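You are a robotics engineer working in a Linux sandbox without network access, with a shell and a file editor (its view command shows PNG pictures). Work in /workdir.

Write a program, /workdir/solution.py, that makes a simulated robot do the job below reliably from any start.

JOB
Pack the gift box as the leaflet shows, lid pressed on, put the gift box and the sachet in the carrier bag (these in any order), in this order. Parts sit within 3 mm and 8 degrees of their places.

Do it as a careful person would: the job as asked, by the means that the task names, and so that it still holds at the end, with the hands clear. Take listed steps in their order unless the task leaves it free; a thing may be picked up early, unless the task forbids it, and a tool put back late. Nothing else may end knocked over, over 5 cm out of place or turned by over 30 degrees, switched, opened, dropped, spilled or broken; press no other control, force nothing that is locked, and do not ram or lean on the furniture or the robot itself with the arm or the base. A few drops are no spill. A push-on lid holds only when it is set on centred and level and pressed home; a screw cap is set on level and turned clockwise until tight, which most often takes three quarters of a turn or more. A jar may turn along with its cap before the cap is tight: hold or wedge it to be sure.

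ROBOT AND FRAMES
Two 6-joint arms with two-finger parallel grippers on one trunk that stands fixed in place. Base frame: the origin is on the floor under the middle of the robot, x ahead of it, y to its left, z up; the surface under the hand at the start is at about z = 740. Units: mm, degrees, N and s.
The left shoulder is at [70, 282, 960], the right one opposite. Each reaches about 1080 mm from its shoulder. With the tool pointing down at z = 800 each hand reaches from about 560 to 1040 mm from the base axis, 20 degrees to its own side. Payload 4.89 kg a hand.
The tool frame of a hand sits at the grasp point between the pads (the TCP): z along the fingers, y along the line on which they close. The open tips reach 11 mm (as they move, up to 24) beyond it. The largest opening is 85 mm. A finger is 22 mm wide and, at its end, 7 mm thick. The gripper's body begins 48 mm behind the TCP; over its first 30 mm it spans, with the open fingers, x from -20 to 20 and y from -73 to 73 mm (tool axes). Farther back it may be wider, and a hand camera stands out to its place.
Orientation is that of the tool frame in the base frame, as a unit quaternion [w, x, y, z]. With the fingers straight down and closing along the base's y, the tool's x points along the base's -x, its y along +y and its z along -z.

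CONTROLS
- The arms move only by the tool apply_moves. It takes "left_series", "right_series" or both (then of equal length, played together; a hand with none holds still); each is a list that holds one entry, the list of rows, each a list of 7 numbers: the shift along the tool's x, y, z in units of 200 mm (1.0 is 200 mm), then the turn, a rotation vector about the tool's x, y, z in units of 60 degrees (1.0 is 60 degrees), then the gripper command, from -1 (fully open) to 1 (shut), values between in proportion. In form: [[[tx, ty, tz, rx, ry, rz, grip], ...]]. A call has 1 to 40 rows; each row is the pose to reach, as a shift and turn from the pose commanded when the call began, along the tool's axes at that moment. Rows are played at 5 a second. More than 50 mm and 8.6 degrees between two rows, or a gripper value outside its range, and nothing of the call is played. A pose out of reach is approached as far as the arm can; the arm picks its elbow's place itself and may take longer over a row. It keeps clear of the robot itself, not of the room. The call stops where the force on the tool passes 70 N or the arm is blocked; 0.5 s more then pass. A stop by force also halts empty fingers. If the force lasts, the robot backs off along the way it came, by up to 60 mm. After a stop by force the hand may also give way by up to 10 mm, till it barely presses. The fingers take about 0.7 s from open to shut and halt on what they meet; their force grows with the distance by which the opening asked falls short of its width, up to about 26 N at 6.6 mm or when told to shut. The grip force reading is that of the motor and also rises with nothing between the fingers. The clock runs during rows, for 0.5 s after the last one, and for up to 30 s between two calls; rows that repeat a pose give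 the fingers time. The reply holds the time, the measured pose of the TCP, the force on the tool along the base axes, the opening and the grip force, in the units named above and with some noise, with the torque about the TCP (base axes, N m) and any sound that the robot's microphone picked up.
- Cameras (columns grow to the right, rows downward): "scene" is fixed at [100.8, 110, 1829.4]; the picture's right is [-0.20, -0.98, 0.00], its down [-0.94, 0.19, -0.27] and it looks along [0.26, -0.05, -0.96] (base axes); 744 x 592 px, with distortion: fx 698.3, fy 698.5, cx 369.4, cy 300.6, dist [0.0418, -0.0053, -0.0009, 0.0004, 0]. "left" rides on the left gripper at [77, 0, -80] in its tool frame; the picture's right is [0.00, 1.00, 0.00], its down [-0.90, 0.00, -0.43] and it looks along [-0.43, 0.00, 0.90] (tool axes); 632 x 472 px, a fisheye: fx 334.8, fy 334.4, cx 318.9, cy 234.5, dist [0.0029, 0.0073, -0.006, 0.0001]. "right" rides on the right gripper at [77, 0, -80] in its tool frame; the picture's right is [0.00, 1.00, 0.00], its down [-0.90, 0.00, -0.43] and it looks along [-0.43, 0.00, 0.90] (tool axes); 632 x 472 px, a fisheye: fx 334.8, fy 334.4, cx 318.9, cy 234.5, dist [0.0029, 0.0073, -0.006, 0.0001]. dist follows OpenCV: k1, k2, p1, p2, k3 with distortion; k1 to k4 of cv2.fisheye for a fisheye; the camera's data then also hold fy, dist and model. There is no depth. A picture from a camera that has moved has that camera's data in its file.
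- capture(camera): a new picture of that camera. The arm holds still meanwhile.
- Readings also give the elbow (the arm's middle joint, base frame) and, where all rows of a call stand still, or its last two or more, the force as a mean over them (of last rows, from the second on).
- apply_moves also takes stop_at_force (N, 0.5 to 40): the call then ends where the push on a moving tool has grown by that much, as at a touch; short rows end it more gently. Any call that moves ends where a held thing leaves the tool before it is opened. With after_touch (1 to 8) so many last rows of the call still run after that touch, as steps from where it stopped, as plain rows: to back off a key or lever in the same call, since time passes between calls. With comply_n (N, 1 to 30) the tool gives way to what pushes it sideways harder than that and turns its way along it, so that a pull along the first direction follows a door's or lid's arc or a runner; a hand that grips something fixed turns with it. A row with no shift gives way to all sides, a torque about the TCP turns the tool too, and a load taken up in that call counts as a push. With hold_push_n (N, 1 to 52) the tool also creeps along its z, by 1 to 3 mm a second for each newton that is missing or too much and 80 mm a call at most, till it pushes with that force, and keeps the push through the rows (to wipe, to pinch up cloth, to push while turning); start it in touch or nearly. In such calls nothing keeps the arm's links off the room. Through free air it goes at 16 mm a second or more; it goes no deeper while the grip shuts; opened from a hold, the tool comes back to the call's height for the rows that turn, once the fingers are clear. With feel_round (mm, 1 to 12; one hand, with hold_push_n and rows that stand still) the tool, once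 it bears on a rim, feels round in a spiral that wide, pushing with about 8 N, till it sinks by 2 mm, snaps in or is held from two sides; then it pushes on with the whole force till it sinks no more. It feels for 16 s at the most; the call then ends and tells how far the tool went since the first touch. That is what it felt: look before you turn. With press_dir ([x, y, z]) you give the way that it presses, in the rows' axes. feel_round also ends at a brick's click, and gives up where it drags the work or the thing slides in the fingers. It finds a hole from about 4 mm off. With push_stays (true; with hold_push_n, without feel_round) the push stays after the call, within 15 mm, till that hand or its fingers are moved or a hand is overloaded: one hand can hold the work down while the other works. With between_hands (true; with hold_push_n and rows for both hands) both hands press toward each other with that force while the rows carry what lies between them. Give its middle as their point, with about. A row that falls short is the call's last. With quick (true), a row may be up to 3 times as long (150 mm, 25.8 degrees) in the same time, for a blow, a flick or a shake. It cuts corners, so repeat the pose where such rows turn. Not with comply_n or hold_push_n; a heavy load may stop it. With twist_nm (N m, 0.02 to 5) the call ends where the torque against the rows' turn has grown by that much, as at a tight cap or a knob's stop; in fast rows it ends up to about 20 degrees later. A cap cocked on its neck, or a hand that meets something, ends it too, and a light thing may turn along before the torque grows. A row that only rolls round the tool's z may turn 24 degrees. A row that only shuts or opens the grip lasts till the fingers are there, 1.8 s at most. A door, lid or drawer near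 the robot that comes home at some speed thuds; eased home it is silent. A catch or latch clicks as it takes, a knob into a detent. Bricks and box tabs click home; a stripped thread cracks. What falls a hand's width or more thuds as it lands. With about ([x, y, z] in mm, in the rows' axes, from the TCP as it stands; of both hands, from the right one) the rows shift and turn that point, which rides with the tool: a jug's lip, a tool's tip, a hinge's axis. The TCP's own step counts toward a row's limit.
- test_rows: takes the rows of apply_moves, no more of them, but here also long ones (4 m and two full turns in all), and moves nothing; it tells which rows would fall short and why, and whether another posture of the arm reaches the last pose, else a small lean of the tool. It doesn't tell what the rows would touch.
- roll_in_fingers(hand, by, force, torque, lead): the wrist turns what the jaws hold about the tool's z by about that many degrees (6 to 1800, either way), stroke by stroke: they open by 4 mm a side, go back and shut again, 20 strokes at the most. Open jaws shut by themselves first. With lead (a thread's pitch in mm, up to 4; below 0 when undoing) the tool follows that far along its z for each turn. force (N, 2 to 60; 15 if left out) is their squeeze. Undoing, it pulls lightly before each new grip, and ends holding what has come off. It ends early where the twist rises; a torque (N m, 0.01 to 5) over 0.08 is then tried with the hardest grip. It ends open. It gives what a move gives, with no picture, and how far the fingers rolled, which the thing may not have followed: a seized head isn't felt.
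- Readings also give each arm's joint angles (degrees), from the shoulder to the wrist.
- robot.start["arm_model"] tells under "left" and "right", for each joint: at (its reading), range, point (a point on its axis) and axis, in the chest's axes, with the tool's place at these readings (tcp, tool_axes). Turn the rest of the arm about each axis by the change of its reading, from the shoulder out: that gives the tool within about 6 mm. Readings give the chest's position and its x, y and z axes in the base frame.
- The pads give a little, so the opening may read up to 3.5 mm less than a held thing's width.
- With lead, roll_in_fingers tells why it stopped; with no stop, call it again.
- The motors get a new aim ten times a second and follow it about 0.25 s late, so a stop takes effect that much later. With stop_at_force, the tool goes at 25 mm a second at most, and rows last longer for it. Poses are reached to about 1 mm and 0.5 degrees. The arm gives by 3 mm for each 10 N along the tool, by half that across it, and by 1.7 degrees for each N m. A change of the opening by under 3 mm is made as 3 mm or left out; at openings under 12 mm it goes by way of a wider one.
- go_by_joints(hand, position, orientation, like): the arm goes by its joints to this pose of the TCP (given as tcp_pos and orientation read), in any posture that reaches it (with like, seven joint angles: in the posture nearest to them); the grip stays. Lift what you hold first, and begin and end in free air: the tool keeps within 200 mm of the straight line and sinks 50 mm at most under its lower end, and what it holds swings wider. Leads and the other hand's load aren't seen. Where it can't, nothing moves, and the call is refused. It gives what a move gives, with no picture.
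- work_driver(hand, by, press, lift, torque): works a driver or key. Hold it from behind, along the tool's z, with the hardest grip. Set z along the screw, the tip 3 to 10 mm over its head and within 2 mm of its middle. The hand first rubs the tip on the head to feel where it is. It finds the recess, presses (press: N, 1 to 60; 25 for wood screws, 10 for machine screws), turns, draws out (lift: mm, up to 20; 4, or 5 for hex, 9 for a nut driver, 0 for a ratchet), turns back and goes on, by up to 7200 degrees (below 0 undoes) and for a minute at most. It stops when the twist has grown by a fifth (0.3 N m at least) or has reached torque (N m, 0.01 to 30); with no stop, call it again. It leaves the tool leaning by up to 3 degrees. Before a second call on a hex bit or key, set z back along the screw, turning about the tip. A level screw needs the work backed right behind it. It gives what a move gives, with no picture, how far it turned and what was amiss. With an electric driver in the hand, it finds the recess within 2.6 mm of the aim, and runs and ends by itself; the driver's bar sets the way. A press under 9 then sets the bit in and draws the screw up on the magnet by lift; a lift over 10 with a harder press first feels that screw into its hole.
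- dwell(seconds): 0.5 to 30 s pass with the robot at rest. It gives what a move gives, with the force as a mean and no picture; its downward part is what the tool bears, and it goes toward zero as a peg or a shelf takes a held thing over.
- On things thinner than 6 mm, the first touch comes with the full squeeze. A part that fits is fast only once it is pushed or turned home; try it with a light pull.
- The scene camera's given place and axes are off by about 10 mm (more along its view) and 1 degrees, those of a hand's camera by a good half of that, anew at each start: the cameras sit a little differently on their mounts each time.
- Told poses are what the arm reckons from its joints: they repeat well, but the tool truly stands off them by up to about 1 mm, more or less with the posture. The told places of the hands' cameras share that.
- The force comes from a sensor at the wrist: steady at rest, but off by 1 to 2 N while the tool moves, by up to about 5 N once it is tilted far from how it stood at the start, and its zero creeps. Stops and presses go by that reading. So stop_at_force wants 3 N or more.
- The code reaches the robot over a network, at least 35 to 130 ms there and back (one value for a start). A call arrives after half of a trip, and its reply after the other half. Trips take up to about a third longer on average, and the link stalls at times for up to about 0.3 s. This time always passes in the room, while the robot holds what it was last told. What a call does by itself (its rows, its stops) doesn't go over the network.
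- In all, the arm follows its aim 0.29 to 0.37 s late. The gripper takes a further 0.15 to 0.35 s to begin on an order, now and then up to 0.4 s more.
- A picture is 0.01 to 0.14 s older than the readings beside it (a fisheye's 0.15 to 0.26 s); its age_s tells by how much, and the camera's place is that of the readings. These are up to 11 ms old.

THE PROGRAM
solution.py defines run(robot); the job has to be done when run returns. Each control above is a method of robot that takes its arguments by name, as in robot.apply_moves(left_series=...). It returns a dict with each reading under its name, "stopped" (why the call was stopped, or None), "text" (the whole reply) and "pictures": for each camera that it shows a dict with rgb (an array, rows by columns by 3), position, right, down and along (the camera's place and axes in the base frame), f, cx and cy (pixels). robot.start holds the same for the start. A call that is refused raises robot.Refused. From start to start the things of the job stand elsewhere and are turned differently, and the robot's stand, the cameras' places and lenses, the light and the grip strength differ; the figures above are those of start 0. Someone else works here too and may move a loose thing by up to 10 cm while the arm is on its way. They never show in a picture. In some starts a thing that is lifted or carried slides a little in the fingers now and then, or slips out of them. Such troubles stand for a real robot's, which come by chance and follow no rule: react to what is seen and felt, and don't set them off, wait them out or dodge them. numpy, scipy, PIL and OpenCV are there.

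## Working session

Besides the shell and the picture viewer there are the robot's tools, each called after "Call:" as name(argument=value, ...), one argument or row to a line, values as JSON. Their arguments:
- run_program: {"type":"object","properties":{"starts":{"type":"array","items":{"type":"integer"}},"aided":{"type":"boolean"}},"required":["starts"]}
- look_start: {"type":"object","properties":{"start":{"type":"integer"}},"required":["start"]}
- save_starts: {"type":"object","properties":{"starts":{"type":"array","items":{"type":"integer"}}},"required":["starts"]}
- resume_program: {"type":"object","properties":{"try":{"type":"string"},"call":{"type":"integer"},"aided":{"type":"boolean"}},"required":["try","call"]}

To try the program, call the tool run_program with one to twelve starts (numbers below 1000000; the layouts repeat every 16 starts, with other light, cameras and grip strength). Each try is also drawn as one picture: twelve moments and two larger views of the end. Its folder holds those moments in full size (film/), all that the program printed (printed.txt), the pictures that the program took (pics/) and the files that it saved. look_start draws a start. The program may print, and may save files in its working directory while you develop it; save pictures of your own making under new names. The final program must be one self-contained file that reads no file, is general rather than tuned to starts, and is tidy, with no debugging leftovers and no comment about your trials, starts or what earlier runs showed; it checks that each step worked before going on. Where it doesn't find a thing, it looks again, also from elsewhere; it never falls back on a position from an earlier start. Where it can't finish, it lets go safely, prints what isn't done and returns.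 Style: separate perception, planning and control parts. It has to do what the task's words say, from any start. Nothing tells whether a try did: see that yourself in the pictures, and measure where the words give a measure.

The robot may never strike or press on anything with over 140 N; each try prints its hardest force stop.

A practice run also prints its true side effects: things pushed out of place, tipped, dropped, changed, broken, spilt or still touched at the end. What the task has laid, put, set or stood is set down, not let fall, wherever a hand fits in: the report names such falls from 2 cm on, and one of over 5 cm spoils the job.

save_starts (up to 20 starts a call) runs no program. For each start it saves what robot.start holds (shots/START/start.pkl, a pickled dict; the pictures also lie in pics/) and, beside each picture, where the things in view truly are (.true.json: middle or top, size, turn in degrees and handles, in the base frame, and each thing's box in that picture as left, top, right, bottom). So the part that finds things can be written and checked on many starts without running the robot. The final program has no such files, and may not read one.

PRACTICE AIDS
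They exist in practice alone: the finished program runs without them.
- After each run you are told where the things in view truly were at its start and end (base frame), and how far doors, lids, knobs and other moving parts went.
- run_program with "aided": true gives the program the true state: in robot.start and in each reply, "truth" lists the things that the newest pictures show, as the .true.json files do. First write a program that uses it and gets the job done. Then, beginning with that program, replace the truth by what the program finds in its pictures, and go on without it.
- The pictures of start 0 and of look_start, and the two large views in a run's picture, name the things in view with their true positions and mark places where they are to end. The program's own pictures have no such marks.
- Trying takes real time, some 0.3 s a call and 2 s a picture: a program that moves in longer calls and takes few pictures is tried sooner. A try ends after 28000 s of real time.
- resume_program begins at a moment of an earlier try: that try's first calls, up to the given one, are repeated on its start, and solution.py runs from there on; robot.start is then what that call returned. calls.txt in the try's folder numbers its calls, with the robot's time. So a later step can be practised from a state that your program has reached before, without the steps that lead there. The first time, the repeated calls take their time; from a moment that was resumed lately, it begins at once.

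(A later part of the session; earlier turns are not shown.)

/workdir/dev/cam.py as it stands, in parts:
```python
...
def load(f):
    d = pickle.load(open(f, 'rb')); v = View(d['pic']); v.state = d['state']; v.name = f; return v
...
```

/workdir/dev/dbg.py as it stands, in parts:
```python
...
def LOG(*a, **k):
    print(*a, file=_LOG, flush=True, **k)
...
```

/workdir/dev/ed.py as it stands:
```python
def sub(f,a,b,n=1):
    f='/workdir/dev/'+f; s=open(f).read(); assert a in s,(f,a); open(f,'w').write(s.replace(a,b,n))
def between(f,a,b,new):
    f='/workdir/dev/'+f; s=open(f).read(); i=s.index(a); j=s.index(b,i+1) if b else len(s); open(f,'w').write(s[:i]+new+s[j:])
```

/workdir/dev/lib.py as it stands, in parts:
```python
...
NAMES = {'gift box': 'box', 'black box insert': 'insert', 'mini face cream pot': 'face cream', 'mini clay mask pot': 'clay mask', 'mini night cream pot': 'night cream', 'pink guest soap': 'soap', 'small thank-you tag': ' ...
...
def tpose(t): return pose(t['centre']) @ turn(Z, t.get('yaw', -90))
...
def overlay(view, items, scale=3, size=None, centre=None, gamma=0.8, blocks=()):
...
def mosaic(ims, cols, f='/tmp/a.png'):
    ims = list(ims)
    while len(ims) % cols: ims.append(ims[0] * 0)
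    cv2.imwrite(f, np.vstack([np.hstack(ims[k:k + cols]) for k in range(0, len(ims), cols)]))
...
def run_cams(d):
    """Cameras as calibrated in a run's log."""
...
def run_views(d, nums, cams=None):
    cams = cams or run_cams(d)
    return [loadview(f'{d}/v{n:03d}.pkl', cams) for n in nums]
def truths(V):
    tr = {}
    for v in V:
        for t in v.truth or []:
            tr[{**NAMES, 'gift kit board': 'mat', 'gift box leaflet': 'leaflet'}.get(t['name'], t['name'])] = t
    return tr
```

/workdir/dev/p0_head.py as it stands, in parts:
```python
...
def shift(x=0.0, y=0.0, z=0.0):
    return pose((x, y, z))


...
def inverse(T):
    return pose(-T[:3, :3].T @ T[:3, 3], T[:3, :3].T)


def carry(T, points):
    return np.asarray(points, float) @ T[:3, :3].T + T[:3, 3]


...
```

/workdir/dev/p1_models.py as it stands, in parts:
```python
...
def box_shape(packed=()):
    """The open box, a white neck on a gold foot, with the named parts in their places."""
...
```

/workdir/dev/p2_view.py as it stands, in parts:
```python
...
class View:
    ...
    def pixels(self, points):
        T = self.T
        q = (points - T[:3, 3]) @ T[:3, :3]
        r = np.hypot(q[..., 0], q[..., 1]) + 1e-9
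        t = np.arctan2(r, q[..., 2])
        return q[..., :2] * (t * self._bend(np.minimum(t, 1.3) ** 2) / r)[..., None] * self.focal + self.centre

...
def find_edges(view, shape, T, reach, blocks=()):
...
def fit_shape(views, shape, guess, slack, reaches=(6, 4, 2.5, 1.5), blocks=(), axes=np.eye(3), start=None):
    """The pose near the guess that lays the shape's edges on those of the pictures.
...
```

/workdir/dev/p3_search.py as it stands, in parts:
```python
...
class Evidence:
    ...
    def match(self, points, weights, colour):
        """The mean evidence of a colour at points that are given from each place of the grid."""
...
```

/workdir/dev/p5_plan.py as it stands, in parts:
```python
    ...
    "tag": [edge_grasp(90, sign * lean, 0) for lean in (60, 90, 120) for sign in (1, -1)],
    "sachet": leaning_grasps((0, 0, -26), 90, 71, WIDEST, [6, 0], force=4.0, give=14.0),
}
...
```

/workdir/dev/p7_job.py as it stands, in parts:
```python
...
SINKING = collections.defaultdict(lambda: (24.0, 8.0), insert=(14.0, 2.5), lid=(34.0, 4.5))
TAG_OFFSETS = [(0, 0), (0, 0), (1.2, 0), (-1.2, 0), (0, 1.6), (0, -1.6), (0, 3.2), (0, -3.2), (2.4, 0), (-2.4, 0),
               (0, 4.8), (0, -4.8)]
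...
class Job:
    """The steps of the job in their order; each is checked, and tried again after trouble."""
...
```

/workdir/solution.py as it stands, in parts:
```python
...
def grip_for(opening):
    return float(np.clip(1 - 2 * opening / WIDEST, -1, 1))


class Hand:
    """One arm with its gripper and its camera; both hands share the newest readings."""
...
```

```bash
cd /workdir; for s in 1 3 6 7 8 13 14 15; do echo "== $s"; awk '/===== pack the tag/{f=1} /===== pack the lid/{f=0} f' runs/019_start$s/log.txt | grep -E "box refit|PECK|SEAT|TRUTH tag|lifted|stop_at_force': 4.5" | cut -c1-150; done
```

```text
== 1
TRUTH tag [444.0, 146.0, 766.0] -> [445.0, 147.0, 791.0] 0
tag lifted, error [ 0.34  0.   -0.14 -0.    0.4   0.  ]
box refit 1 [np.float64(0.83), np.float64(0.79)] 178 col 0.98 moved [-0.01  0.54  0.15] err [-0.2 -0.7 -0. ] tilt 0.0
box refit 2 [np.float64(0.84), np.float64(0.79)] 352 col 0.98 moved [0.57 0.18 0.04] err [ 0.4 -0.5  0. ] tilt 0.0
TRUTH tag [530.0, 80.0, 797.0] -> [530.0, 80.0, 770.0] 0
#290 t466.4 left {'stop_at_force': 4.5} [530.9, 79.2, 806.1] F [0.2, 0.5, 0.8] M [-0.06, 0.02, 0.03] w 2.1 27.3 stopped in row 17 (left hand): the for
tag PECK 0 0 short -0.1
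tag SEAT [-0.62  0.03  0.26 -0.04 -0.64  0.61] rise 0.3 s 0.90 57 col 0.98
== 3
TRUTH tag [503.0, 22.0, 766.0] -> [504.0, 22.0, 791.0] 1
tag lifted, error [ 0.09 -0.   -0.14  0.   -0.08 -0.  ]
box refit 1 [np.float64(0.81), np.float64(0.67)] 221 col 0.99 moved [-0.89 -0.37  1.35] err [0.2 0.5 1.5] tilt 1.8
box refit 2 [np.float64(0.83), np.float64(0.73)] 415 col 0.99 moved [-0.07 -0.39  0.1 ] err [0.1 0.1 1.6] tilt 1.5
TRUTH tag [596.0, -179.0, 799.0] -> [595.0, -179.0, 770.0] 1
#233 t355.4 right {'stop_at_force': 4.5} [594.7, -179.0, 806.1] F [0.3, 0.4, 1.6] M [-0.06, 0.02, 0.0] w 1.9 15.8 stopped in row 17 (right hand): the 
tag PECK 0 0 short -1.8
tag SEAT [-0.71 -0.16 -0.06  0.1   0.52  0.43] rise -0.0 s 0.93 57 col 0.98
== 6
TRUTH tag [456.0, 150.0, 766.0] -> [456.0, 150.0, 791.0] 1
tag lifted, error [-0.14  0.    0.86 -0.   -0.08  0.  ]
box refit 1 [np.float64(0.83), np.float64(0.81)] 177 col 0.96 moved [-0.69 -0.4   0.04] err [-1.  -1.7  0. ] tilt 0.0
box refit 2 [np.float64(0.84), np.float64(0.82)] 360 col 0.98 moved [-0.02 -0.01  0.07] err [-1.  -1.8  0.1] tilt 0.0
TRUTH tag [534.0, -79.0, 798.0] -> [534.0, -79.0, 793.0] 1
#305 t482.9 right {'stop_at_force': 4.5} [531.1, -78.8, 829.4] F [-0.2, -0.3, 0.2] M [0.04, -0.01, 0.0] w 1.9 14.8 stopped in row 5 (right hand): the 
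tag PECK 0 0 short 22.2
box refit 1 [np.float64(0.8), np.float64(0.79)] 187 col 0.93 moved [ 0.63 -0.04 -0.04] err [-0.4 -0.8  0. ] tilt 0.0
box refit 2 [np.float64(0.81), np.float64(0.78)] 369 col 0.96 moved [-0.2   0.05  0.04] err [-0.6 -0.8  0.1] tilt 0.0
TRUTH tag [534.0, -79.0, 797.0] -> [534.0, -79.0, 792.0] 1
#314 t491.9 right {'stop_at_force': 4.5} [531.7, -78.6, 829.3] F [-0.1, -0.1, 0.7] M [-0.02, 0.01, 0.0] w 1.9 14.9 stopped in row 6 (right hand): the 
tag PECK 0 0 short 22.1
TRUTH tag [534.0, -81.0, 798.0] -> [534.0, -81.0, 794.0] 0
#318 t496.9 right {'stop_at_force': 4.5} [531.3, -80.3, 831.0] F [-0.5, 0.5, 1.3] M [-0.02, -0.07, 0.0] w 1.9 15.7 stopped in row 4 (right hand): the 
tag PECK 1.2 0 short 23.8
TRUTH tag [534.0, -79.0, 798.0] -> [534.0, -78.0, 770.0] 0
#322 t504.0 right {'stop_at_force': 4.5} [531.7, -77.1, 806.9] F [-0.1, 0.0, 0.9] M [0.02, -0.03, 0.02] w 1.9 15.3 stopped in row 16 (right hand): the
tag PECK -1.2 0 short -0.3
tag SEAT [-0.32  0.5   0.83 -0.17  0.57  0.11] rise 0.9 s 0.93 57 col 0.98
== 7
TRUTH tag [456.0, 104.0, 766.0] -> [457.0, 104.0, 792.0] 0
tag lifted, error [ 0.31 -0.    0.05 -0.    0.    0.  ]
box refit 1 [np.float64(0.83), np.float64(0.78)] 203 col 0.98 moved [-0.69 -0.09 -0.17] err [ 0.1 -0.1  0.1] tilt 0.0
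box refit 2 [np.float64(0.83), np.float64(0.8)] 394 col 0.99 moved [-0.17 -0.08  0.01] err [-0.1 -0.1  0.1] tilt 0.0
TRUTH tag [542.0, -68.0, 797.0] -> [541.0, -68.0, 770.0] 0
#310 t501.3 right {'stop_at_force': 4.5} [540.5, -68.2, 806.0] F [0.5, 1.0, 0.4] M [-0.09, 0.03, 0.02] w 2.1 29.7 stopped in row 17 (right hand): the 
tag PECK 0 0 short -0.4
tag SEAT [-0.14  0.24  0.59 -0.02 -0.73 -0.3 ] rise 0.6 s 0.92 57 col 0.98
== 8
TRUTH tag [448.0, 189.0, 766.0] -> [448.0, 189.0, 791.0] 0
tag lifted, error [-0.22  0.    0.32  0.   -0.24 -0.  ]
box refit 1 [np.float64(0.71), np.float64(0.68)] 179 col 0.96 moved [-0.48  1.82  0.17] err [-0.4 -0.1 -0. ] tilt 0.0
box refit 2 [np.float64(0.77), np.float64(0.74)] 363 col 0.98 moved [0.11 0.11 0.  ] err [-0.3  0.  -0. ] tilt 0.0
TRUTH tag [542.0, 172.0, 797.0] -> [542.0, 171.0, 770.0] 0
#316 t501.2 left {'stop_at_force': 4.5} [541.7, 171.5, 806.8] F [0.1, 0.3, 0.5] M [-0.02, -0.05, -0.01] w 2.0 29.1 stopped in row 17 (left hand): the 
tag PECK 0 0 short 0.2
tag SEAT [-1.11 -0.33  0.34  0.1  -1.99 -4.04] rise 0.4 s 0.52 57 col 0.44
== 13
TRUTH tag [407.0, 113.0, 766.0] -> [408.0, 113.0, 792.0] 0
tag lifted, error [ 0.   -0.   -0.22  0.    0.16  0.  ]
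box refit 1 [np.float64(0.82), np.float64(0.77)] 209 col 0.97 moved [ 0.18 -0.89 -0.02] err [ 1.7 -0.2  0.1] tilt 0.0
box refit 2 [np.float64(0.83), np.float64(0.8)] 397 col 0.98 moved [-0.19 -0.38  0.01] err [ 1.5 -0.6  0.1] tilt 0.0
TRUTH tag [496.0, -110.0, 798.0] -> [496.0, -110.0, 794.0] 0
#263 t424.0 right {'stop_at_force': 4.5} [494.8, -110.1, 829.7] F [-0.2, 1.0, 0.3] M [-0.12, 0.01, 0.01] w 1.9 28.2 stopped in row 5 (right hand): the
tag PECK 0 0 short 23.5
box refit 1 [np.float64(0.81), np.float64(0.73)] 211 col 0.97 moved [ 0.31  0.34 -0.03] err [ 1.8 -0.3  0.1] tilt 0.0
box refit 2 [np.float64(0.84), np.float64(0.79)] 404 col 0.98 moved [-0.23 -0.05  0.03] err [ 1.6 -0.3  0.1] tilt 0.0
TRUTH tag [495.0, -110.0, 798.0] -> [496.0, -109.0, 770.0] 0
#272 t434.8 right {'stop_at_force': 4.5} [495.4, -109.2, 805.8] F [0.0, 0.9, 0.7] M [-0.11, 0.01, 0.02] w 1.9 28.7 stopped in row 17 (right hand): the
tag PECK 0 0 short -0.4
tag SEAT [-0.75  0.63  1.23 -0.17 -1.06 -0.7 ] rise 1.3 s 0.92 59 col 0.98
== 14
TRUTH tag [502.0, 100.0, 766.0] -> [502.0, 100.0, 791.0] 0
tag lifted, error [-0.44  0.   -0.14 -0.   -0.   -0.  ]
box refit 1 [np.float64(0.83), np.float64(0.78)] 218 col 0.95 moved [ 0.25 -0.57  0.22] err [ 0.1 -1.9 -0. ] tilt 0.0
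box refit 2 [np.float64(0.84), np.float64(0.8)] 406 col 0.97 moved [-0.01  0.05  0.02] err [ 0.1 -1.8 -0. ] tilt 0.0
TRUTH tag [594.0, -124.0, 798.0] -> [593.0, -123.0, 792.0] 1
#254 t419.4 right {'stop_at_force': 4.5} [591.9, -123.5, 828.3] F [0.3, 0.1, 0.3] M [-0.01, 0.07, 0.0] w 1.9 15.0 stopped in row 5 (right hand): the f
tag PECK 0 0 short 22.1
box refit 1 [np.float64(0.82), np.float64(0.8)] 219 col 0.97 moved [-0.19  0.05 -0.03] err [-1.1 -1.8 -0. ] tilt 0.0
box refit 2 [np.float64(0.82), np.float64(0.8)] 409 col 0.97 moved [ 0.45  0.03 -0.02] err [-0.7 -1.8 -0.1] tilt 0.0
TRUTH tag [594.0, -124.0, 797.0] -> [594.0, -123.0, 792.0] 1
#263 t428.9 right {'stop_at_force': 4.5} [592.4, -123.7, 828.0] F [0.0, 0.1, -0.2] M [-0.03, 0.04, 0.01] w 1.9 15.1 stopped in row 5 (right hand): the
tag PECK 0 0 short 21.9
TRUTH tag [594.0, -125.0, 797.0] -> [593.0, -125.0, 794.0] 0
#267 t434.2 right {'stop_at_force': 4.5} [592.1, -125.2, 830.4] F [0.8, 0.3, 1.5] M [0.02, 0.07, 0.01] w 1.9 15.2 stopped in row 5 (right hand): the f
tag PECK 1.2 0 short 24.3
TRUTH tag [594.0, -122.0, 797.0] -> [593.0, -122.0, 770.0] 0
#271 t441.8 right {'stop_at_force': 4.5} [591.3, -122.6, 806.2] F [1.2, 0.2, 1.0] M [0.01, 0.13, 0.0] w 1.9 14.8 stopped in row 17 (right hand): the f
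tag PECK -1.2 0 short 0.1
tag SEAT [-0.89  0.12  0.32 -0.03  0.58  0.43] rise 0.3 s 0.92 57 col 0.98
== 15
TRUTH tag [456.0, 213.0, 766.0] -> [457.0, 213.0, 791.0] 1
tag lifted, error [-0.08  0.   -0.23 -0.   -0.24 -0.  ]
box refit 1 [np.float64(0.88), np.float64(0.87)] 205 col 0.95 moved [ 0.65 -0.28  0.13] err [ 1.9 -0.2  0. ] tilt 0.0
box refit 2 [np.float64(0.87), np.float64(0.87)] 396 col 0.96 moved [ 0.01 -0.02  0.03] err [ 1.9 -0.2  0. ] tilt 0.0
TRUTH tag [543.0, -10.0, 797.0] -> [543.0, -9.0, 770.0] 0
#256 t399.6 left {'stop_at_force': 4.5} [542.8, -9.9, 806.0] F [-0.1, 0.1, 1.6] M [-0.05, 0.01, 0.02] w 1.9 26.9 stopped in row 17 (left hand): the fo
tag PECK 0 0 short -0.1
tag SEAT [-1.13  0.68  0.84 -0.17 -2.85  3.46] rise 1.0 s 0.51 57 col 0.48
```

```bash
cd /workdir; python3 - <<'E'
exec(open('/workdir/dev/lib.py').read())
import glob,re
rows=collections.defaultdict(list)
for d in sorted(glob.glob('runs/01[2-9]_start*')):
    try: L=open(d+'/log.txt').read().split('\n')
    except: continue
    for k,l in enumerate(L):
        if l.startswith('tag SEAT'):
            n=int(re.match(r'#(\d+)',L[k-1]).group(1)) if L[k-1].startswith('#') else None
            if n is None: continue
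            tr={NAMES.get(t['name']):t for t in pickle.load(open(f'{d}/v{n:03d}.pkl','rb'))['truth'] or []}
            if 'tag' not in tr or 'insert' not in tr: continue
            I=tpose(tr['insert'])
            for nme in ['face cream','clay mask','night cream','soap','tag','box']:
                if nme in tr: rows[nme].append(carry(inverse(I),tr[nme]['centre']))
for n,r in rows.items(): print(n,len(r),np.mean(r,0),np.std(r,0))
for n in ['insert','face cream','clay mask','night cream','soap','tag','lid']:
    a=[]
    for d in sorted(glob.glob('runs/01[6-9]_start*')):
        for l in open(d+'/log.txt'):
            if l.startswith(n+' SEAT'): a.append(np.array(re.findall(r'\[([^\]]+)\]',l)[0].split(),float))
    print(n,len(a),np.median(a,0),np.std(a,0))
E
```

```text
face cream 21 [-65.64   0.05   8.  ] [0.63 0.76 0.  ]
clay mask 21 [-23.63   0.21   8.  ] [0.52 0.63 0.  ]
night cream 21 [18.56  0.13  8.  ] [0.49 0.46 0.  ]
soap 21 [54.23  0.09  8.  ] [0.6  0.72 0.  ]
tag 21 [76.62 -0.01  8.  ] [0.65 0.71 0.  ]
box 21 [ 0.53  0.05 -7.  ] [0.52 0.63 0.  ]
insert 9 [0.17 0.1  0.1  0.16 0.1  0.05] [0.31 0.15 0.35 0.26 0.58 0.49]
face cream 9 [-0.03  0.4   1.39 -0.19  1.36  0.  ] [0.43 0.54 1.19 0.52 0.27 0.03]
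clay mask 8 [-0.33  0.34  1.42 -0.45  1.18 -0.01] [0.3  0.61 0.18 0.45 0.24 0.04]
night cream 9 [ 0.64  0.31  1.45 -0.91  0.64  0.02] [0.46 0.42 1.56 0.6  0.68 0.06]
soap 9 [ 0.48  0.53  1.67 -0.22  0.97  0.25] [0.45 0.66 0.43 0.44 0.9  0.42]
tag 8 [-0.73  0.18  0.46 -0.04 -0.69  0.27] [0.33 0.34 0.38 0.11 1.18 1.92]
lid 9 [-0.09  0.31  0.44 -0.2  -0.03 -0.03] [0.7  0.63 0.69 0.67 0.18 0.32]
```

```bash
cd /workdir; python3 - <<'E'
exec(open('/workdir/dev/lib.py').read())
import glob,re
res=[]
ims=[]
for d in sorted(glob.glob('runs/019_start*')):
    L=open(d+'/log.txt').read().split('\n')
    cams=run_cams(d)
    for k,l in enumerate(L):
        if l.startswith('insert SEAT'):
            n=int(re.match(r'#(\d+)',L[k-1]).group(1))
            v=run_views(d,[n],cams)[0]; tr=truths([v])
            sh=box_shape(['insert'])
            T=tpose(tr['insert'])@shift(z=-7)
            f=fit_shape([v],sh,T,[2,2,0.5,0.2,0.2,1])
            e=find_edges(v,sh,f.T,2.5)
            P=carry(inverse(f.T),e.points); gx=e.gradient@f.T[:3,0]
            out=[]
            for x in (45.2,62.8,75.2,78.8,87.8):
                m=(abs(P[:,0]-x)<0.2)&(abs(P[:,2]-19)<0.1)&(abs(gx)>0.5)&(e.weight>0.2)
                out.append(np.median(e.offset[m]/gx[m]) if m.any() else np.nan)
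            print(d,'%.2f'%f.support,np.array(out), 'cam x', carry(inverse(f.T),v.T[:3,3]))
            ims.append(overlay(v,[(sh,f.T)],scale=5,size=(500,500),centre=v.pixels(carry(f.T,(68,0,19))),gamma=0.5))
mosaic(ims[:6],3)
E
```

```text
runs/019_start1 0.60 [ 0.05 -0.13 -0.1   0.15  0.21] cam x [-96.92   7.02 218.12]
runs/019_start1 0.87 [-0.12  0.03 -0.1   0.06  0.32] cam x [  0.06  69.15 154.05]
runs/019_start13 0.90 [-0.09  0.08 -0.11  0.01 -0.08] cam x [ -3.19 -74.29 160.04]
runs/019_start14 0.95 [-0.19  0.09 -0.13  0.04  0.  ] cam x [ -4.42 -80.49 167.14]
runs/019_start15 0.91 [-0.23  0.14 -0.15  0.08 -0.04] cam x [ -1.14 -78.24 167.6 ]
runs/019_start3 0.89 [-0.24  0.02 -0.33  0.02 -0.08] cam x [ -2.85 -77.38 171.29]
runs/019_start6 0.92 [-0.26  0.06 -0.09  0.02 -0.01] cam x [ -4.22 -72.24 161.29]
runs/019_start7 0.92 [-0.19  0.09 -0.17  0.01 -0.06] cam x [ -1.08 -75.47 162.48]
runs/019_start8 0.85 [-0.22  0.02 -0.08  0.11  0.49] cam x [ -3.58  71.57 167.07]
```

View /tmp/a.png

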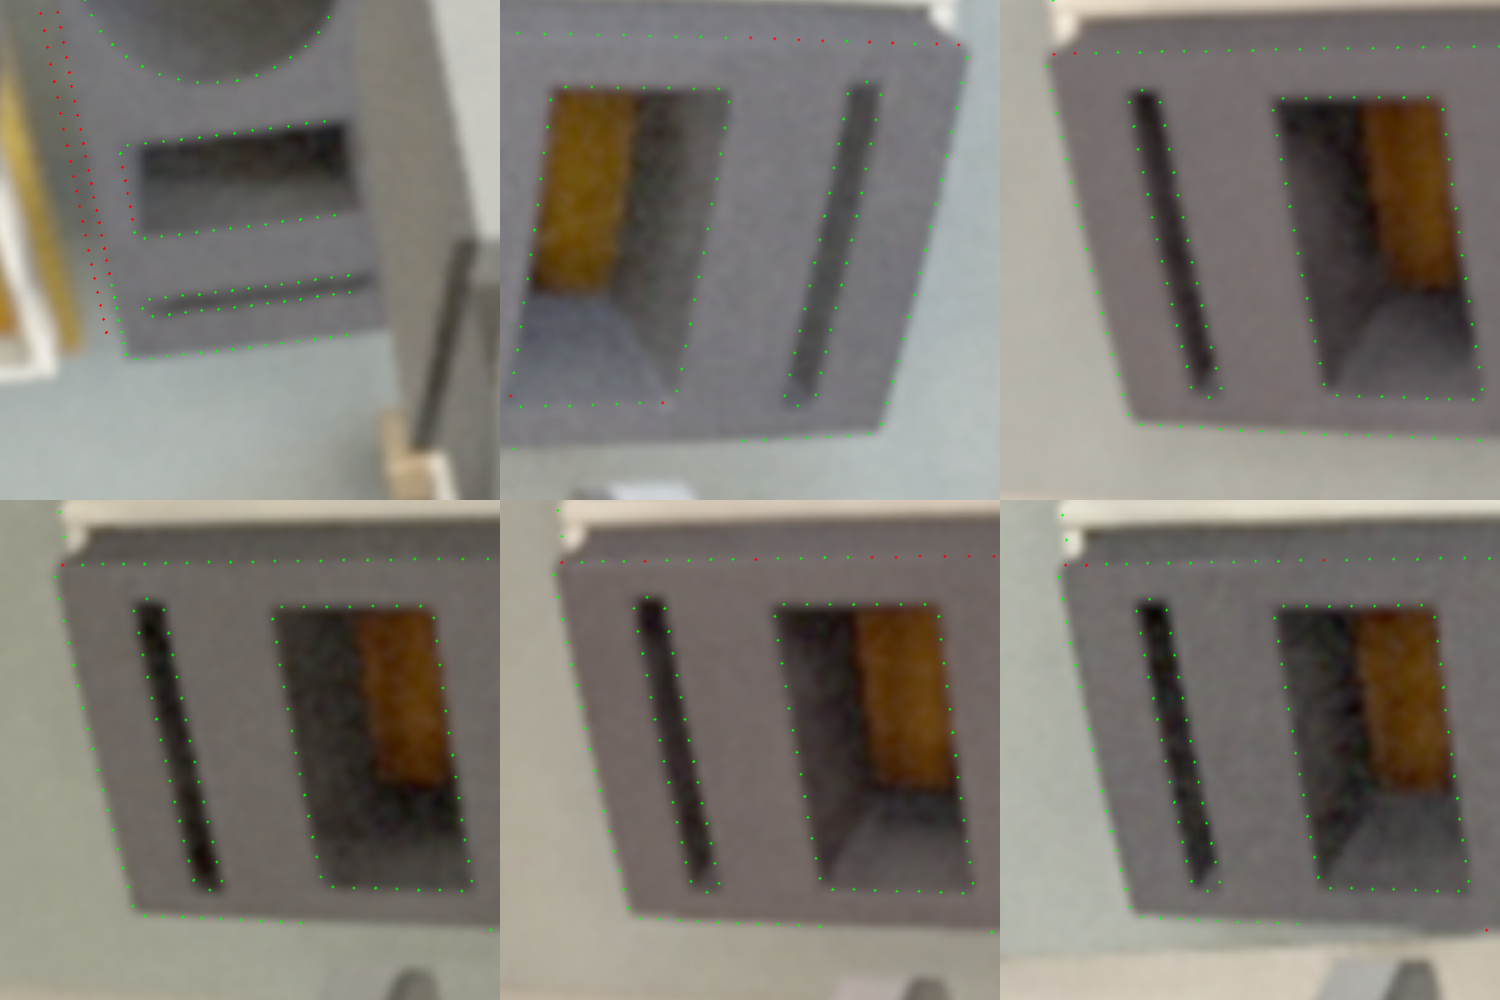

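```bash
cd /workdir; for s in 6 14 13 7; do echo "== $s"; grep -E "calibrated|in hand|box refit 2|PECK" runs/019_start$s/log.txt | cut -c1-150 | head -34; done
```

```text
== 6
calibrated left [-1.78  0.33 -3.67 -0.58 -0.11  0.07] [0.] [1.54 1.54 1.77] [array([-0.9, -0. , -0.2]), array([-0.8, -0.7, -0.3])]
calibrated right [ 1.11  1.83  5.2  -0.14 -0.14  0.51] [0.] [1.57 1.59 1.83] [array([-1.1, -0.8, -0. ]), array([-1.1, -1.2, -0.2])]
insert in hand [ 0.33 -0.24 -0.42  0.29 -0.83  0.05] s 0.72 319
insert in hand [ 0.31 -0.08 -0.04 -0.18  0.69 -0.05] s 0.66 320
box refit 2 [np.float64(0.94), np.float64(0.94)] 284 col 1.00 moved [-0.12  0.   -0.07] err [-1.4 -1.  -0.1] tilt 0.0
insert PECK 0 0 short 0.3
face cream in hand [ 1.16  0.17 -1.47  0.25  0.12  0.14] s 0.73 120
face cream in hand [ 0.75 -0.2  -1.47 -0.28 -0.06 -0.03] s 0.85 101
face cream in hand [ 0.25  0.   -0.38 -0.05 -0.04 -0.03] s 0.83 101
box refit 2 [np.float64(0.9), np.float64(0.87)] 580 col 0.58 moved [ 0.1   0.13 -0.07] err [-0.9 -1.6 -0.1] tilt 0.0
face cream PECK 0 0 short 2.1
clay mask in hand [ 0.48 -0.29 -1.47  0.02  0.14 -0.01] s 0.84 94
clay mask in hand [ 0.25  0.03 -0.4  -0.13 -0.15 -0.02] s 0.85 94
box refit 2 [np.float64(0.92), np.float64(0.89)] 648 col 0.78 moved [ 0.07  0.03 -0.02] err [-0.9 -1.  -0. ] tilt 0.0
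clay mask PECK 0 0 short 1.7
night cream in hand [-1.34 -0.34 -0.51  0.06 -1.54  0.01] s 0.69 101
night cream in hand [-0.44 -0.09  0.26  0.27 -0.54  0.02] s 0.56 101
box refit 2 [np.float64(0.94), np.float64(0.9)] 504 col 0.80 moved [-0.12 -0.06 -0.09] err [-0.6 -0.7 -0.1] tilt 0.0
night cream PECK 0 0 short 0.7
soap in hand [-0.1  -0.24 -0.57  0.2   0.04 -0.04] s 0.77 74
soap in hand [ 0.42  0.02 -0.61 -0.   -0.16  0.04] s 0.85 74
box refit 2 [np.float64(0.78), np.float64(0.76)] 449 col 0.88 moved [ 0.93  0.   -0.04] err [-0.5 -1.4 -0. ] tilt 0.0
soap PECK 0 0 short 0.9
box refit 2 [np.float64(0.84), np.float64(0.82)] 360 col 0.98 moved [-0.02 -0.01  0.07] err [-1.  -1.8  0.1] tilt 0.0
tag PECK 0 0 short 22.2
box refit 2 [np.float64(0.81), np.float64(0.78)] 369 col 0.96 moved [-0.2   0.05  0.04] err [-0.6 -0.8  0.1] tilt 0.0
tag PECK 0 0 short 22.1
tag PECK 1.2 0 short 23.8
tag PECK -1.2 0 short -0.3
lid in hand [-0.1  -0.33  0.61 -0.25 -0.14 -0.04] s 0.90 100
lid in hand [ 0.01 -0.02 -0.01  0.03  0.   -0.01] s 0.89 100
box refit 2 [np.float64(0.88), np.float64(0.78)] 41 col 0.97 moved [ 0. -0. -0.] err [-0.1 -0.9 -0. ] tilt 0.0
lid PECK 0 0 short 5.1
lid PECK felt round [-0.16 -0.53 -1.09]
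== 14
calibrated left [-9.59  2.26 -4.17 -0.03  0.6   0.43] [0.] [1.35 1.23 1.36] [array([ 0.5, -0.5, -0.2]), array([ 0.6, -0.6, -0.3])]
calibrated right [ 0.72 -2.1  -2.65 -0.24  0.26  0.01] [0.] [1.7  1.66 1.98] [array([-0.1, -1.5, -0. ]), array([-0.1, -1.3, -0.3])]
insert in hand [-1.34 -0.28 -0.32 -0.02 -0.93  0.19] s 0.81 318
insert in hand [ 0.31 -0.11 -0.07 -0.18  0.5  -0.09] s 0.70 319
box refit 2 [np.float64(0.93), np.float64(0.93)] 225 col 1.00 moved [ 0.06 -0.    0.02] err [-0.  -1.6 -0. ] tilt 0.0
insert PECK 0 0 short 0.2
face cream in hand [-0.78 -0.41 -0.75 -0.18 -0.11  0.01] s 0.86 100
face cream in hand [ 0.1  -0.02 -0.14 -0.01  0.08  0.  ] s 0.86 99
box refit 2 [np.float64(0.92), np.float64(0.91)] 634 col 0.78 moved [ 0.09  0.08 -0.07] err [-0.5 -1.1 -0.1] tilt 0.0
face cream PECK 0 0 short 1.4
clay mask in hand [-1.2  -0.46 -0.71 -0.04 -0.07  0.  ] s 0.80 98
clay mask in hand [ 0.2  -0.02 -0.26 -0.06  0.    0.01] s 0.86 97
box refit 2 [np.float64(0.92), np.float64(0.92)] 693 col 0.79 moved [-0.02  0.26 -0.16] err [-0.6 -1.  -0.2] tilt 0.0
clay mask PECK 0 0 short 1.2
night cream in hand [-1.23 -0.46 -0.36 -0.19 -0.18  0.01] s 0.70 102
night cream in hand [-0.17 -0.03  0.08  0.01 -0.34  0.  ] s 0.56 102
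box refit 2 [np.float64(0.89), np.float64(0.83)] 482 col 0.88 moved [-0.04  0.32 -0.04] err [-0.9 -1.  -0. ] tilt 0.0
night cream PECK 0 0 short 0.5
soap in hand [-0.73 -0.28 -0.39 -0.18 -0.18 -0.34] s 0.90 51
soap in hand [-1.8  -0.28 -0.29  0.26 -0.06 -0.  ] s 0.76 73
soap in hand [-0.01 -0.06  0.01  0.06  0.05  0.04] s 0.81 73
box refit 2 [np.float64(0.84), np.float64(0.82)] 468 col 0.93 moved [ 0.19  0.07 -0.1 ] err [-1.1 -1.8 -0.1] tilt 0.0
soap PECK 0 0 short 0.3
box refit 2 [np.float64(0.84), np.float64(0.8)] 406 col 0.97 moved [-0.01  0.05  0.02] err [ 0.1 -1.8 -0. ] tilt 0.0
tag PECK 0 0 short 22.1
box refit 2 [np.float64(0.82), np.float64(0.8)] 409 col 0.97 moved [ 0.45  0.03 -0.02] err [-0.7 -1.8 -0.1] tilt 0.0
tag PECK 0 0 short 21.9
tag PECK 1.2 0 short 24.3
tag PECK -1.2 0 short 0.1
lid in hand [-1.   -0.46  0.93 -0.34 -0.17  0.06] s 0.88 106
lid in hand [-0.02 -0.01 -0.02  0.01 -0.02 -0.02] s 0.87 106
box refit 2 [np.float64(0.95), np.float64(0.95)] 62 col 0.97 moved [ 0.04  0.02 -0.  ] err [-1.2 -1.2 -0. ] tilt 0.0
lid PECK 0 0 short -1.0
box refit 2 [np.float64(0.9), np.float64(0.9)] 362 col 1.00 moved [-0.52 -0.16 -0.05] err [-0.9 -1.7 16.1] tilt 0.0
== 13
calibrated left [-0.49 -6.29 -5.03  0.25  0.12 -0.03] [0.] [1.19 1.15 1.21] [array([0.2, 0.6, 0.1]), array([ 0.4,  0.1, -0.3])]
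calibrated right [-0.2  -3.66  5.56 -0.15  0.01 -0.23] [0.] [1.42 1.43 1.55] [array([ 1.2,  0.1, -0.1]), array([ 1.2, -0.1, -0.1])]
insert in hand [ 0.24 -0.45 -0.    0.17 -0.66 -0.02] s 0.68 333
insert in hand [ 0.22  0.01 -0.06 -0.05  0.36 -0.12] s 0.66 334
box refit 2 [np.float64(0.94), np.float64(0.94)] 286 col 1.00 moved [ 0.02 -0.02  0.  ] err [ 1.  -0.2 -0.1] tilt 0.0
insert PECK 0 0 short 0.7
face cream in hand [ 0.06  0.1  -0.19  0.29  0.26 -0.01] s 0.84 99
face cream in hand [ 0.09 -0.02 -0.11  0.08  0.01 -0.01] s 0.86 99
box refit 2 [np.float64(0.91), np.float64(0.91)] 683 col 0.78 moved [-0.01  0.01  0.03] err [-0.1  1.2  0.1] tilt 0.0
face cream PECK 0 0 short 1.6
clay mask in hand [ 0.69 -0.38 -1.71 -0.45 -0.06 -0.  ] s 0.84 101
clay mask in hand [ 0.18  0.02 -0.26 -0.18 -0.01 -0.03] s 0.87 103
box refit 2 [np.float64(0.93), np.float64(0.93)] 667 col 0.82 moved [-0.05  0.13 -0.17] err [ 1.5  0.8 -0.3] tilt 0.0
clay mask PECK 0 0 short 1.9
night cream in hand [ 0.29  0.21 -0.76 -0.07 -0.43 -0.08] s 0.64 120
night cream in hand [-0.44 -0.29 -0.48 -0.6  -0.48 -0.01] s 0.65 104
night cream in hand [-0.13 -0.03 -0.03  0.08 -0.41  0.  ] s 0.50 104
box refit 2 [np.float64(0.91), np.float64(0.83)] 486 col 0.88 moved [0.24 0.46 0.02] err [1.9 1.1 0.1] tilt 0.0
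night cream PECK 0 0 short 0.6
soap in hand [ 0.36 -0.27 -0.07  0.12  0.64 -0.07] s 0.76 79
soap in hand [ 0.28 -0.05 -0.39  0.05 -0.12 -0.1 ] s 0.87 80
box refit 2 [np.float64(0.85), np.float64(0.8)] 453 col 0.94 moved [0.17 0.06 0.05] err [1.4 0.9 0.1] tilt 0.0
soap PECK 0 0 short 1.1
box refit 2 [np.float64(0.83), np.float64(0.8)] 397 col 0.98 moved [-0.19 -0.38  0.01] err [ 1.5 -0.6  0.1] tilt 0.0
tag PECK 0 0 short 23.5
box refit 2 [np.float64(0.84), np.float64(0.79)] 404 col 0.98 moved [-0.23 -0.05  0.03] err [ 1.6 -0.3  0.1] tilt 0.0
tag PECK 0 0 short -0.4
lid in hand [-0.29 -0.43  0.53 -0.31 -0.18 -0.17] s 0.88 95
lid in hand [-0.04 -0.05 -0.06 -0.01  0.05 -0.02] s 0.84 95
box refit 2 [np.float64(0.82), np.float64(0.89)] 33 col 0.97 moved [ 0.  0. -0.] err [ 2.   0.1 -0. ] tilt 0.0
lid PECK 0 0 short 5.6
lid PECK felt round [-0.22 -0.26 -1.95]
box refit 2 [np.float64(0.91), np.float64(0.9)] 362 col 0.99 moved [-0.28 -0.7  -0.03] err [ 0.5 -0.8 16.6] tilt 0.0
box in hand [ 0.03 -0.34 -0.65 -0.34  0.1  -0.05] s 0.59 97
== 7
calibrated left [-1.69  3.49  1.46 -0.2  -0.24 -0.18] [0.] [0.95 0.97 1.11] [array([-0.4, -0.1, -0. ]), array([ 0.3, -0.3, -0.3])]
calibrated right [-1.7  -2.31  2.46 -0.08  0.22  0.36] [0.] [1.07 1.08 1.23] [array([-0.6, -0.1,  0. ]), array([ 0.3, -0.5, -0.3])]
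insert in hand [ 0.78 -0.25 -0.28 -0.05 -0.64  0.33] s 0.71 329
insert in hand [ 0.27 -0.07 -0.07 -0.08  0.47 -0.07] s 0.66 330
box refit 2 [np.float64(0.94), np.float64(0.94)] 285 col 0.97 moved [ 0.1  -0.03  0.06] err [ 0.2 -0.6  0. ] tilt 0.0
insert PECK 0 0 short 0.5
face cream in hand [ 0.67 -0.27 -1.44 -0.22 -0.13 -0.02] s 0.84 96
face cream in hand [ 0.14 -0.05 -0.22  0.04  0.   -0.01] s 0.85 95
box refit 2 [np.float64(0.9), np.float64(0.9)] 610 col 0.67 moved [ 0.06 -0.11 -0.02] err [ 0.2 -0.  -0. ] tilt 0.0
face cream PECK 0 0 short 1.6
clay mask in hand [ 0.8   0.33 -1.21  0.35  0.76  0.19] s 0.51 120
clay mask in hand [ 0.65 -0.28 -1.2  -0.12  0.11  0.03] s 0.83 100
clay mask in hand [ 0.28  0.   -0.43 -0.15 -0.2  -0.02] s 0.86 97
box refit 2 [np.float64(0.92), np.float64(0.88)] 665 col 0.80 moved [ 0.01 -0.02  0.02] err [0.8 0.2 0.1] tilt 0.0
clay mask PECK 0 0 short 1.7
night cream in hand [ 0.12  0.39 -0.38 -0.2  -0.7   0.01] s 0.70 99
night cream in hand [-0.43 -0.01  0.09 -0.   -0.85 -0.  ] s 0.54 99
box refit 2 [np.float64(0.89), np.float64(0.82)] 523 col 0.84 moved [ 0.1  -0.08  0.04] err [0.7 0.6 0.1] tilt 0.0
night cream PECK 0 0 short 0.2
soap in hand [ 0.24 -0.16 -0.18  0.01  0.33  0.12] s 0.78 76
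soap in hand [ 0.36 -0.04 -0.43  0.05 -0.17  0.06] s 0.83 76
box refit 2 [np.float64(0.83), np.float64(0.78)] 459 col 0.95 moved [ 0.02 -0.    0.12] err [1.5 0.3 0.2] tilt 0.0
soap PECK 0 0 short -0.0
box refit 2 [np.float64(0.83), np.float64(0.8)] 394 col 0.99 moved [-0.17 -0.08  0.01] err [-0.1 -0.1  0.1] tilt 0.0
tag PECK 0 0 short -0.4
lid in hand [-0.01 -0.33  0.33 -0.19 -0.23 -0.1 ] s 0.89 99
lid in hand [ 0.02 -0.05 -0.11  0.03  0.16 -0.07] s 0.88 99
box refit 2 [np.float64(0.83), np.float64(0.75)] 48 col 0.98 moved [ 0.  0. -0.] err [ 0.5 -0.5  0. ] tilt 0.0
lid PECK 0 0 short 5.2
lid PECK felt round [ 0.81 -0.17 -0.47]
box refit 2 [np.float64(0.79), np.float64(0.81)] 362 col 0.98 moved [-0.53 -0.91 -0.3 ] err [-0.3 -0.9 16.3] tilt 0.0
box in hand [-0.08 -0.29 -0.95 -0.3   0.04  0.03] s 0.55 100
box in hand [ 0.04 -0.06 -0.3  -0.05 -0.14  0.1 ] s 0.45 100
```

```bash
cd /workdir; cat dev/slips.py; python3 dev/slips.py "01[1-9]_start*" | cut -c1-170 | head -60; ls runs | wc -l
```

```text
import re,sys,glob
for d in sorted(glob.glob('/workdir/runs/'+sys.argv[1])):
    L=open(d+'/log.txt').read().split('\n')
    for i,l in enumerate(L):
        if l.startswith('TROUBLE') and ('slipped' in l or 'not in the hand' in l):
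            j=max(k for k in range(i) if 'lifted' in L[k])
            mv=[x for x in L[j-1:i] if re.match(r'#\d+ t\d',x)]
            p=lambda x: re.search(r't([\d.]+) .*?(\[[^\]]*\])',x).groups()
            st=[x for x in mv if 'left the tool' in x][:1] or mv[-1:]
            nm=L[j].split(' lifted')[0]
            after=[x for x in L[i:i+80] if x.startswith(nm+' refit')][:1]
            print(d[-11:],nm,'after %.0fs'%(float(p(st[0])[0])-float(p(mv[0])[0])),p(mv[0])[1],'->',p(st[0])[1], after and after[0][after[0].index('err'):])
/014_start0 box after 97s [483.6, 34.9, 819.4] -> [593.2, 333.8, 765.9] []
014_start10 night cream after 2s [528.0, 385.1, 817.6] -> [539.5, 289.1, 833.4] err [ 0.2  0.6 -0. ] tilt 0.0
/014_start5 night cream after 40s [292.6, 252.7, 806.5] -> [307.2, 51.3, 821.4] err [-0.8  0.9  0. ] tilt 0.0
/015_start1 sachet after 0s [634.2, 298.9, 795.5] -> [634.2, 298.9, 795.5] err [ 0.3 -0.8 -0.1] tilt 99.1
/015_start1 sachet after 0s [629.6, 292.1, 790.4] -> [629.6, 292.1, 790.4] err [ 0.3 -0.7 -0.1] tilt 99.1
/015_start1 sachet after 0s [623.6, 287.7, 789.3] -> [623.6, 287.7, 789.3] []
/015_start6 soap after 53s [396.3, 134.2, 820.7] -> [481.6, 86.2, 961.0] err [-0.8 -1.3 -0.4] tilt 90.0
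/015_start6 tag after 137s [454.9, 148.8, 827.0] -> [522.1, -33.5, 902.1] err [-1.6 -0.9  0.1] tilt 90.0
/015_start7 sachet after 7s [574.9, 310.7, 873.1] -> [429.0, -108.3, 1040.9] err [-0.   0.4 -1.1] tilt 99.1
/015_start7 sachet after 7s [574.9, 310.7, 873.1] -> [429.0, -108.3, 1040.9] err [-144.3 -225.4 -201.2] tilt 99.1
/015_start8 clay mask after 39s [370.4, 269.5, 821.0] -> [550.4, 419.8, 818.6] []
/015_start8 box after 32s [547.3, 92.1, 819.3] -> [482.4, -292.2, 820.8] []
/019_start1 box after 90s [530.9, 3.9, 820.3] -> [634.3, 298.9, 796.8] []
019_start13 box after 175s [496.8, -32.7, 819.3] -> [597.0, 254.6, 796.9] []
/019_start6 soap after 1s [396.2, 134.5, 820.5] -> [398.0, 131.7, 865.7] err [-1.2 -1.  -0.1] tilt 0.0
/019_start7 night cream after 2s [384.1, 330.2, 817.3] -> [423.7, 240.5, 849.2] err [-0.4  1.  -0.1] tilt 0.0
55
```

```bash
cd /workdir; cat > dev/x_drop.py <<'E'

import random as _rnd, os as _os
_DROPS = {DROPSPEC}
_plain_send = Hand._send
_STATE = {"job": None, "rows": 0, "load": None, "at": 0}
def _send_with_drops(self, rows, **options):
    job = _STATE["job"]; load = job and job.skills.load
    if load is not _STATE["load"]:
        _STATE.update(load=load, rows=0, at=_rnd.randint(*_DROPS[load.name][1:]) if load and load.name in _DROPS else 0)
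    moving = any(abs(v) > 1e-6 for r in rows for v in r[:6])
    if load and moving and load.name in _DROPS and _DROPS[load.name][0] > 0 and not options:
        k = _STATE["at"] - _STATE["rows"]
        _STATE["rows"] += len(rows)
        if k < len(rows):
            k = max(k, 0)
            _DROPS[load.name][0] -= 1
            part = [list(r) for r in rows[:min(k + 4, 40)]]
            for r in part[k:]: r[6] = grip_for(min(self.opening + 16, 85))
            LOG(">>> DROP", load.name, "row", _STATE["at"])
            _plain_send(self, part)
            _plain_send(self, [[0.0] * 6 + [grip_for(min(self.opening + 16, 85))]] * 4)
            _plain_send(self, [[0.0] * 6 + [grip_for(self.asked)]] * 4)
            return "the held thing left the tool"
    return _plain_send(self, rows, **options)
Hand._send = _send_with_drops
def run(robot):
    job = _STATE["job"] = Job(robot)
    job.run()
E
cat > dev/dropbuild.sh <<'E'
#!/bin/sh
# dropbuild.sh '"insert": [1, 3, 30], ...'
cd /workdir && sed "s/DROPSPEC/$1/" dev/x_drop.py > /tmp/xd.py && cat dev/p[0-7]_*.py /tmp/xd.py dev/dbg.py > solution.py && python -c "import ast;ast.parse(open('solution.py').read())"
E
python3 - <<'E'
exec(open('/workdir/dev/ed.py').read())
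sub('p7_job.py','''TAG_OFFSETS = [(0, 0), (0, 0), (1.2, 0), (-1.2, 0), (0, 1.6),''','''TAG_OFFSETS = [(0, 0), (-1.1, 0), (1.1, 0), (0, 0), (0, 1.6),''')
sub('p5_plan.py','''WIDEST, [6, 0], force''','''WIDEST, [6], force''')
E
python3 dev/t_plan.py "[16,17]" 2>&1 | tail -30; sh dev/dropbuild.sh '"insert": [1, 3, 30], "lid": [1, 3, 30], "box": [1, 3, 55]'
```

```text
0 12s ins L(c0.2)|fac L(c0.3)|cla L(c0.4)|nig L(c0.5)|soa R(c0.1)|tag R(c0.7)|lid L(c0.3)|box R(c0.9)|sac L>365,2,T99(c8.4) L>365,2,T0(c3.8 lean 54/44) R(c0.2)
1 12s ins R(c0.2)|fac L(c-0.1)|cla L(c-0.1)|nig L(c-0.1)|soa L(c0.3)|tag R(c0.6)|lid R(c0.3)|box R(c0.8)|sac L>396,-44,T99(c8.4) L>396,-44,T0(c3.8 lean 54/44) R(c0.2)
```

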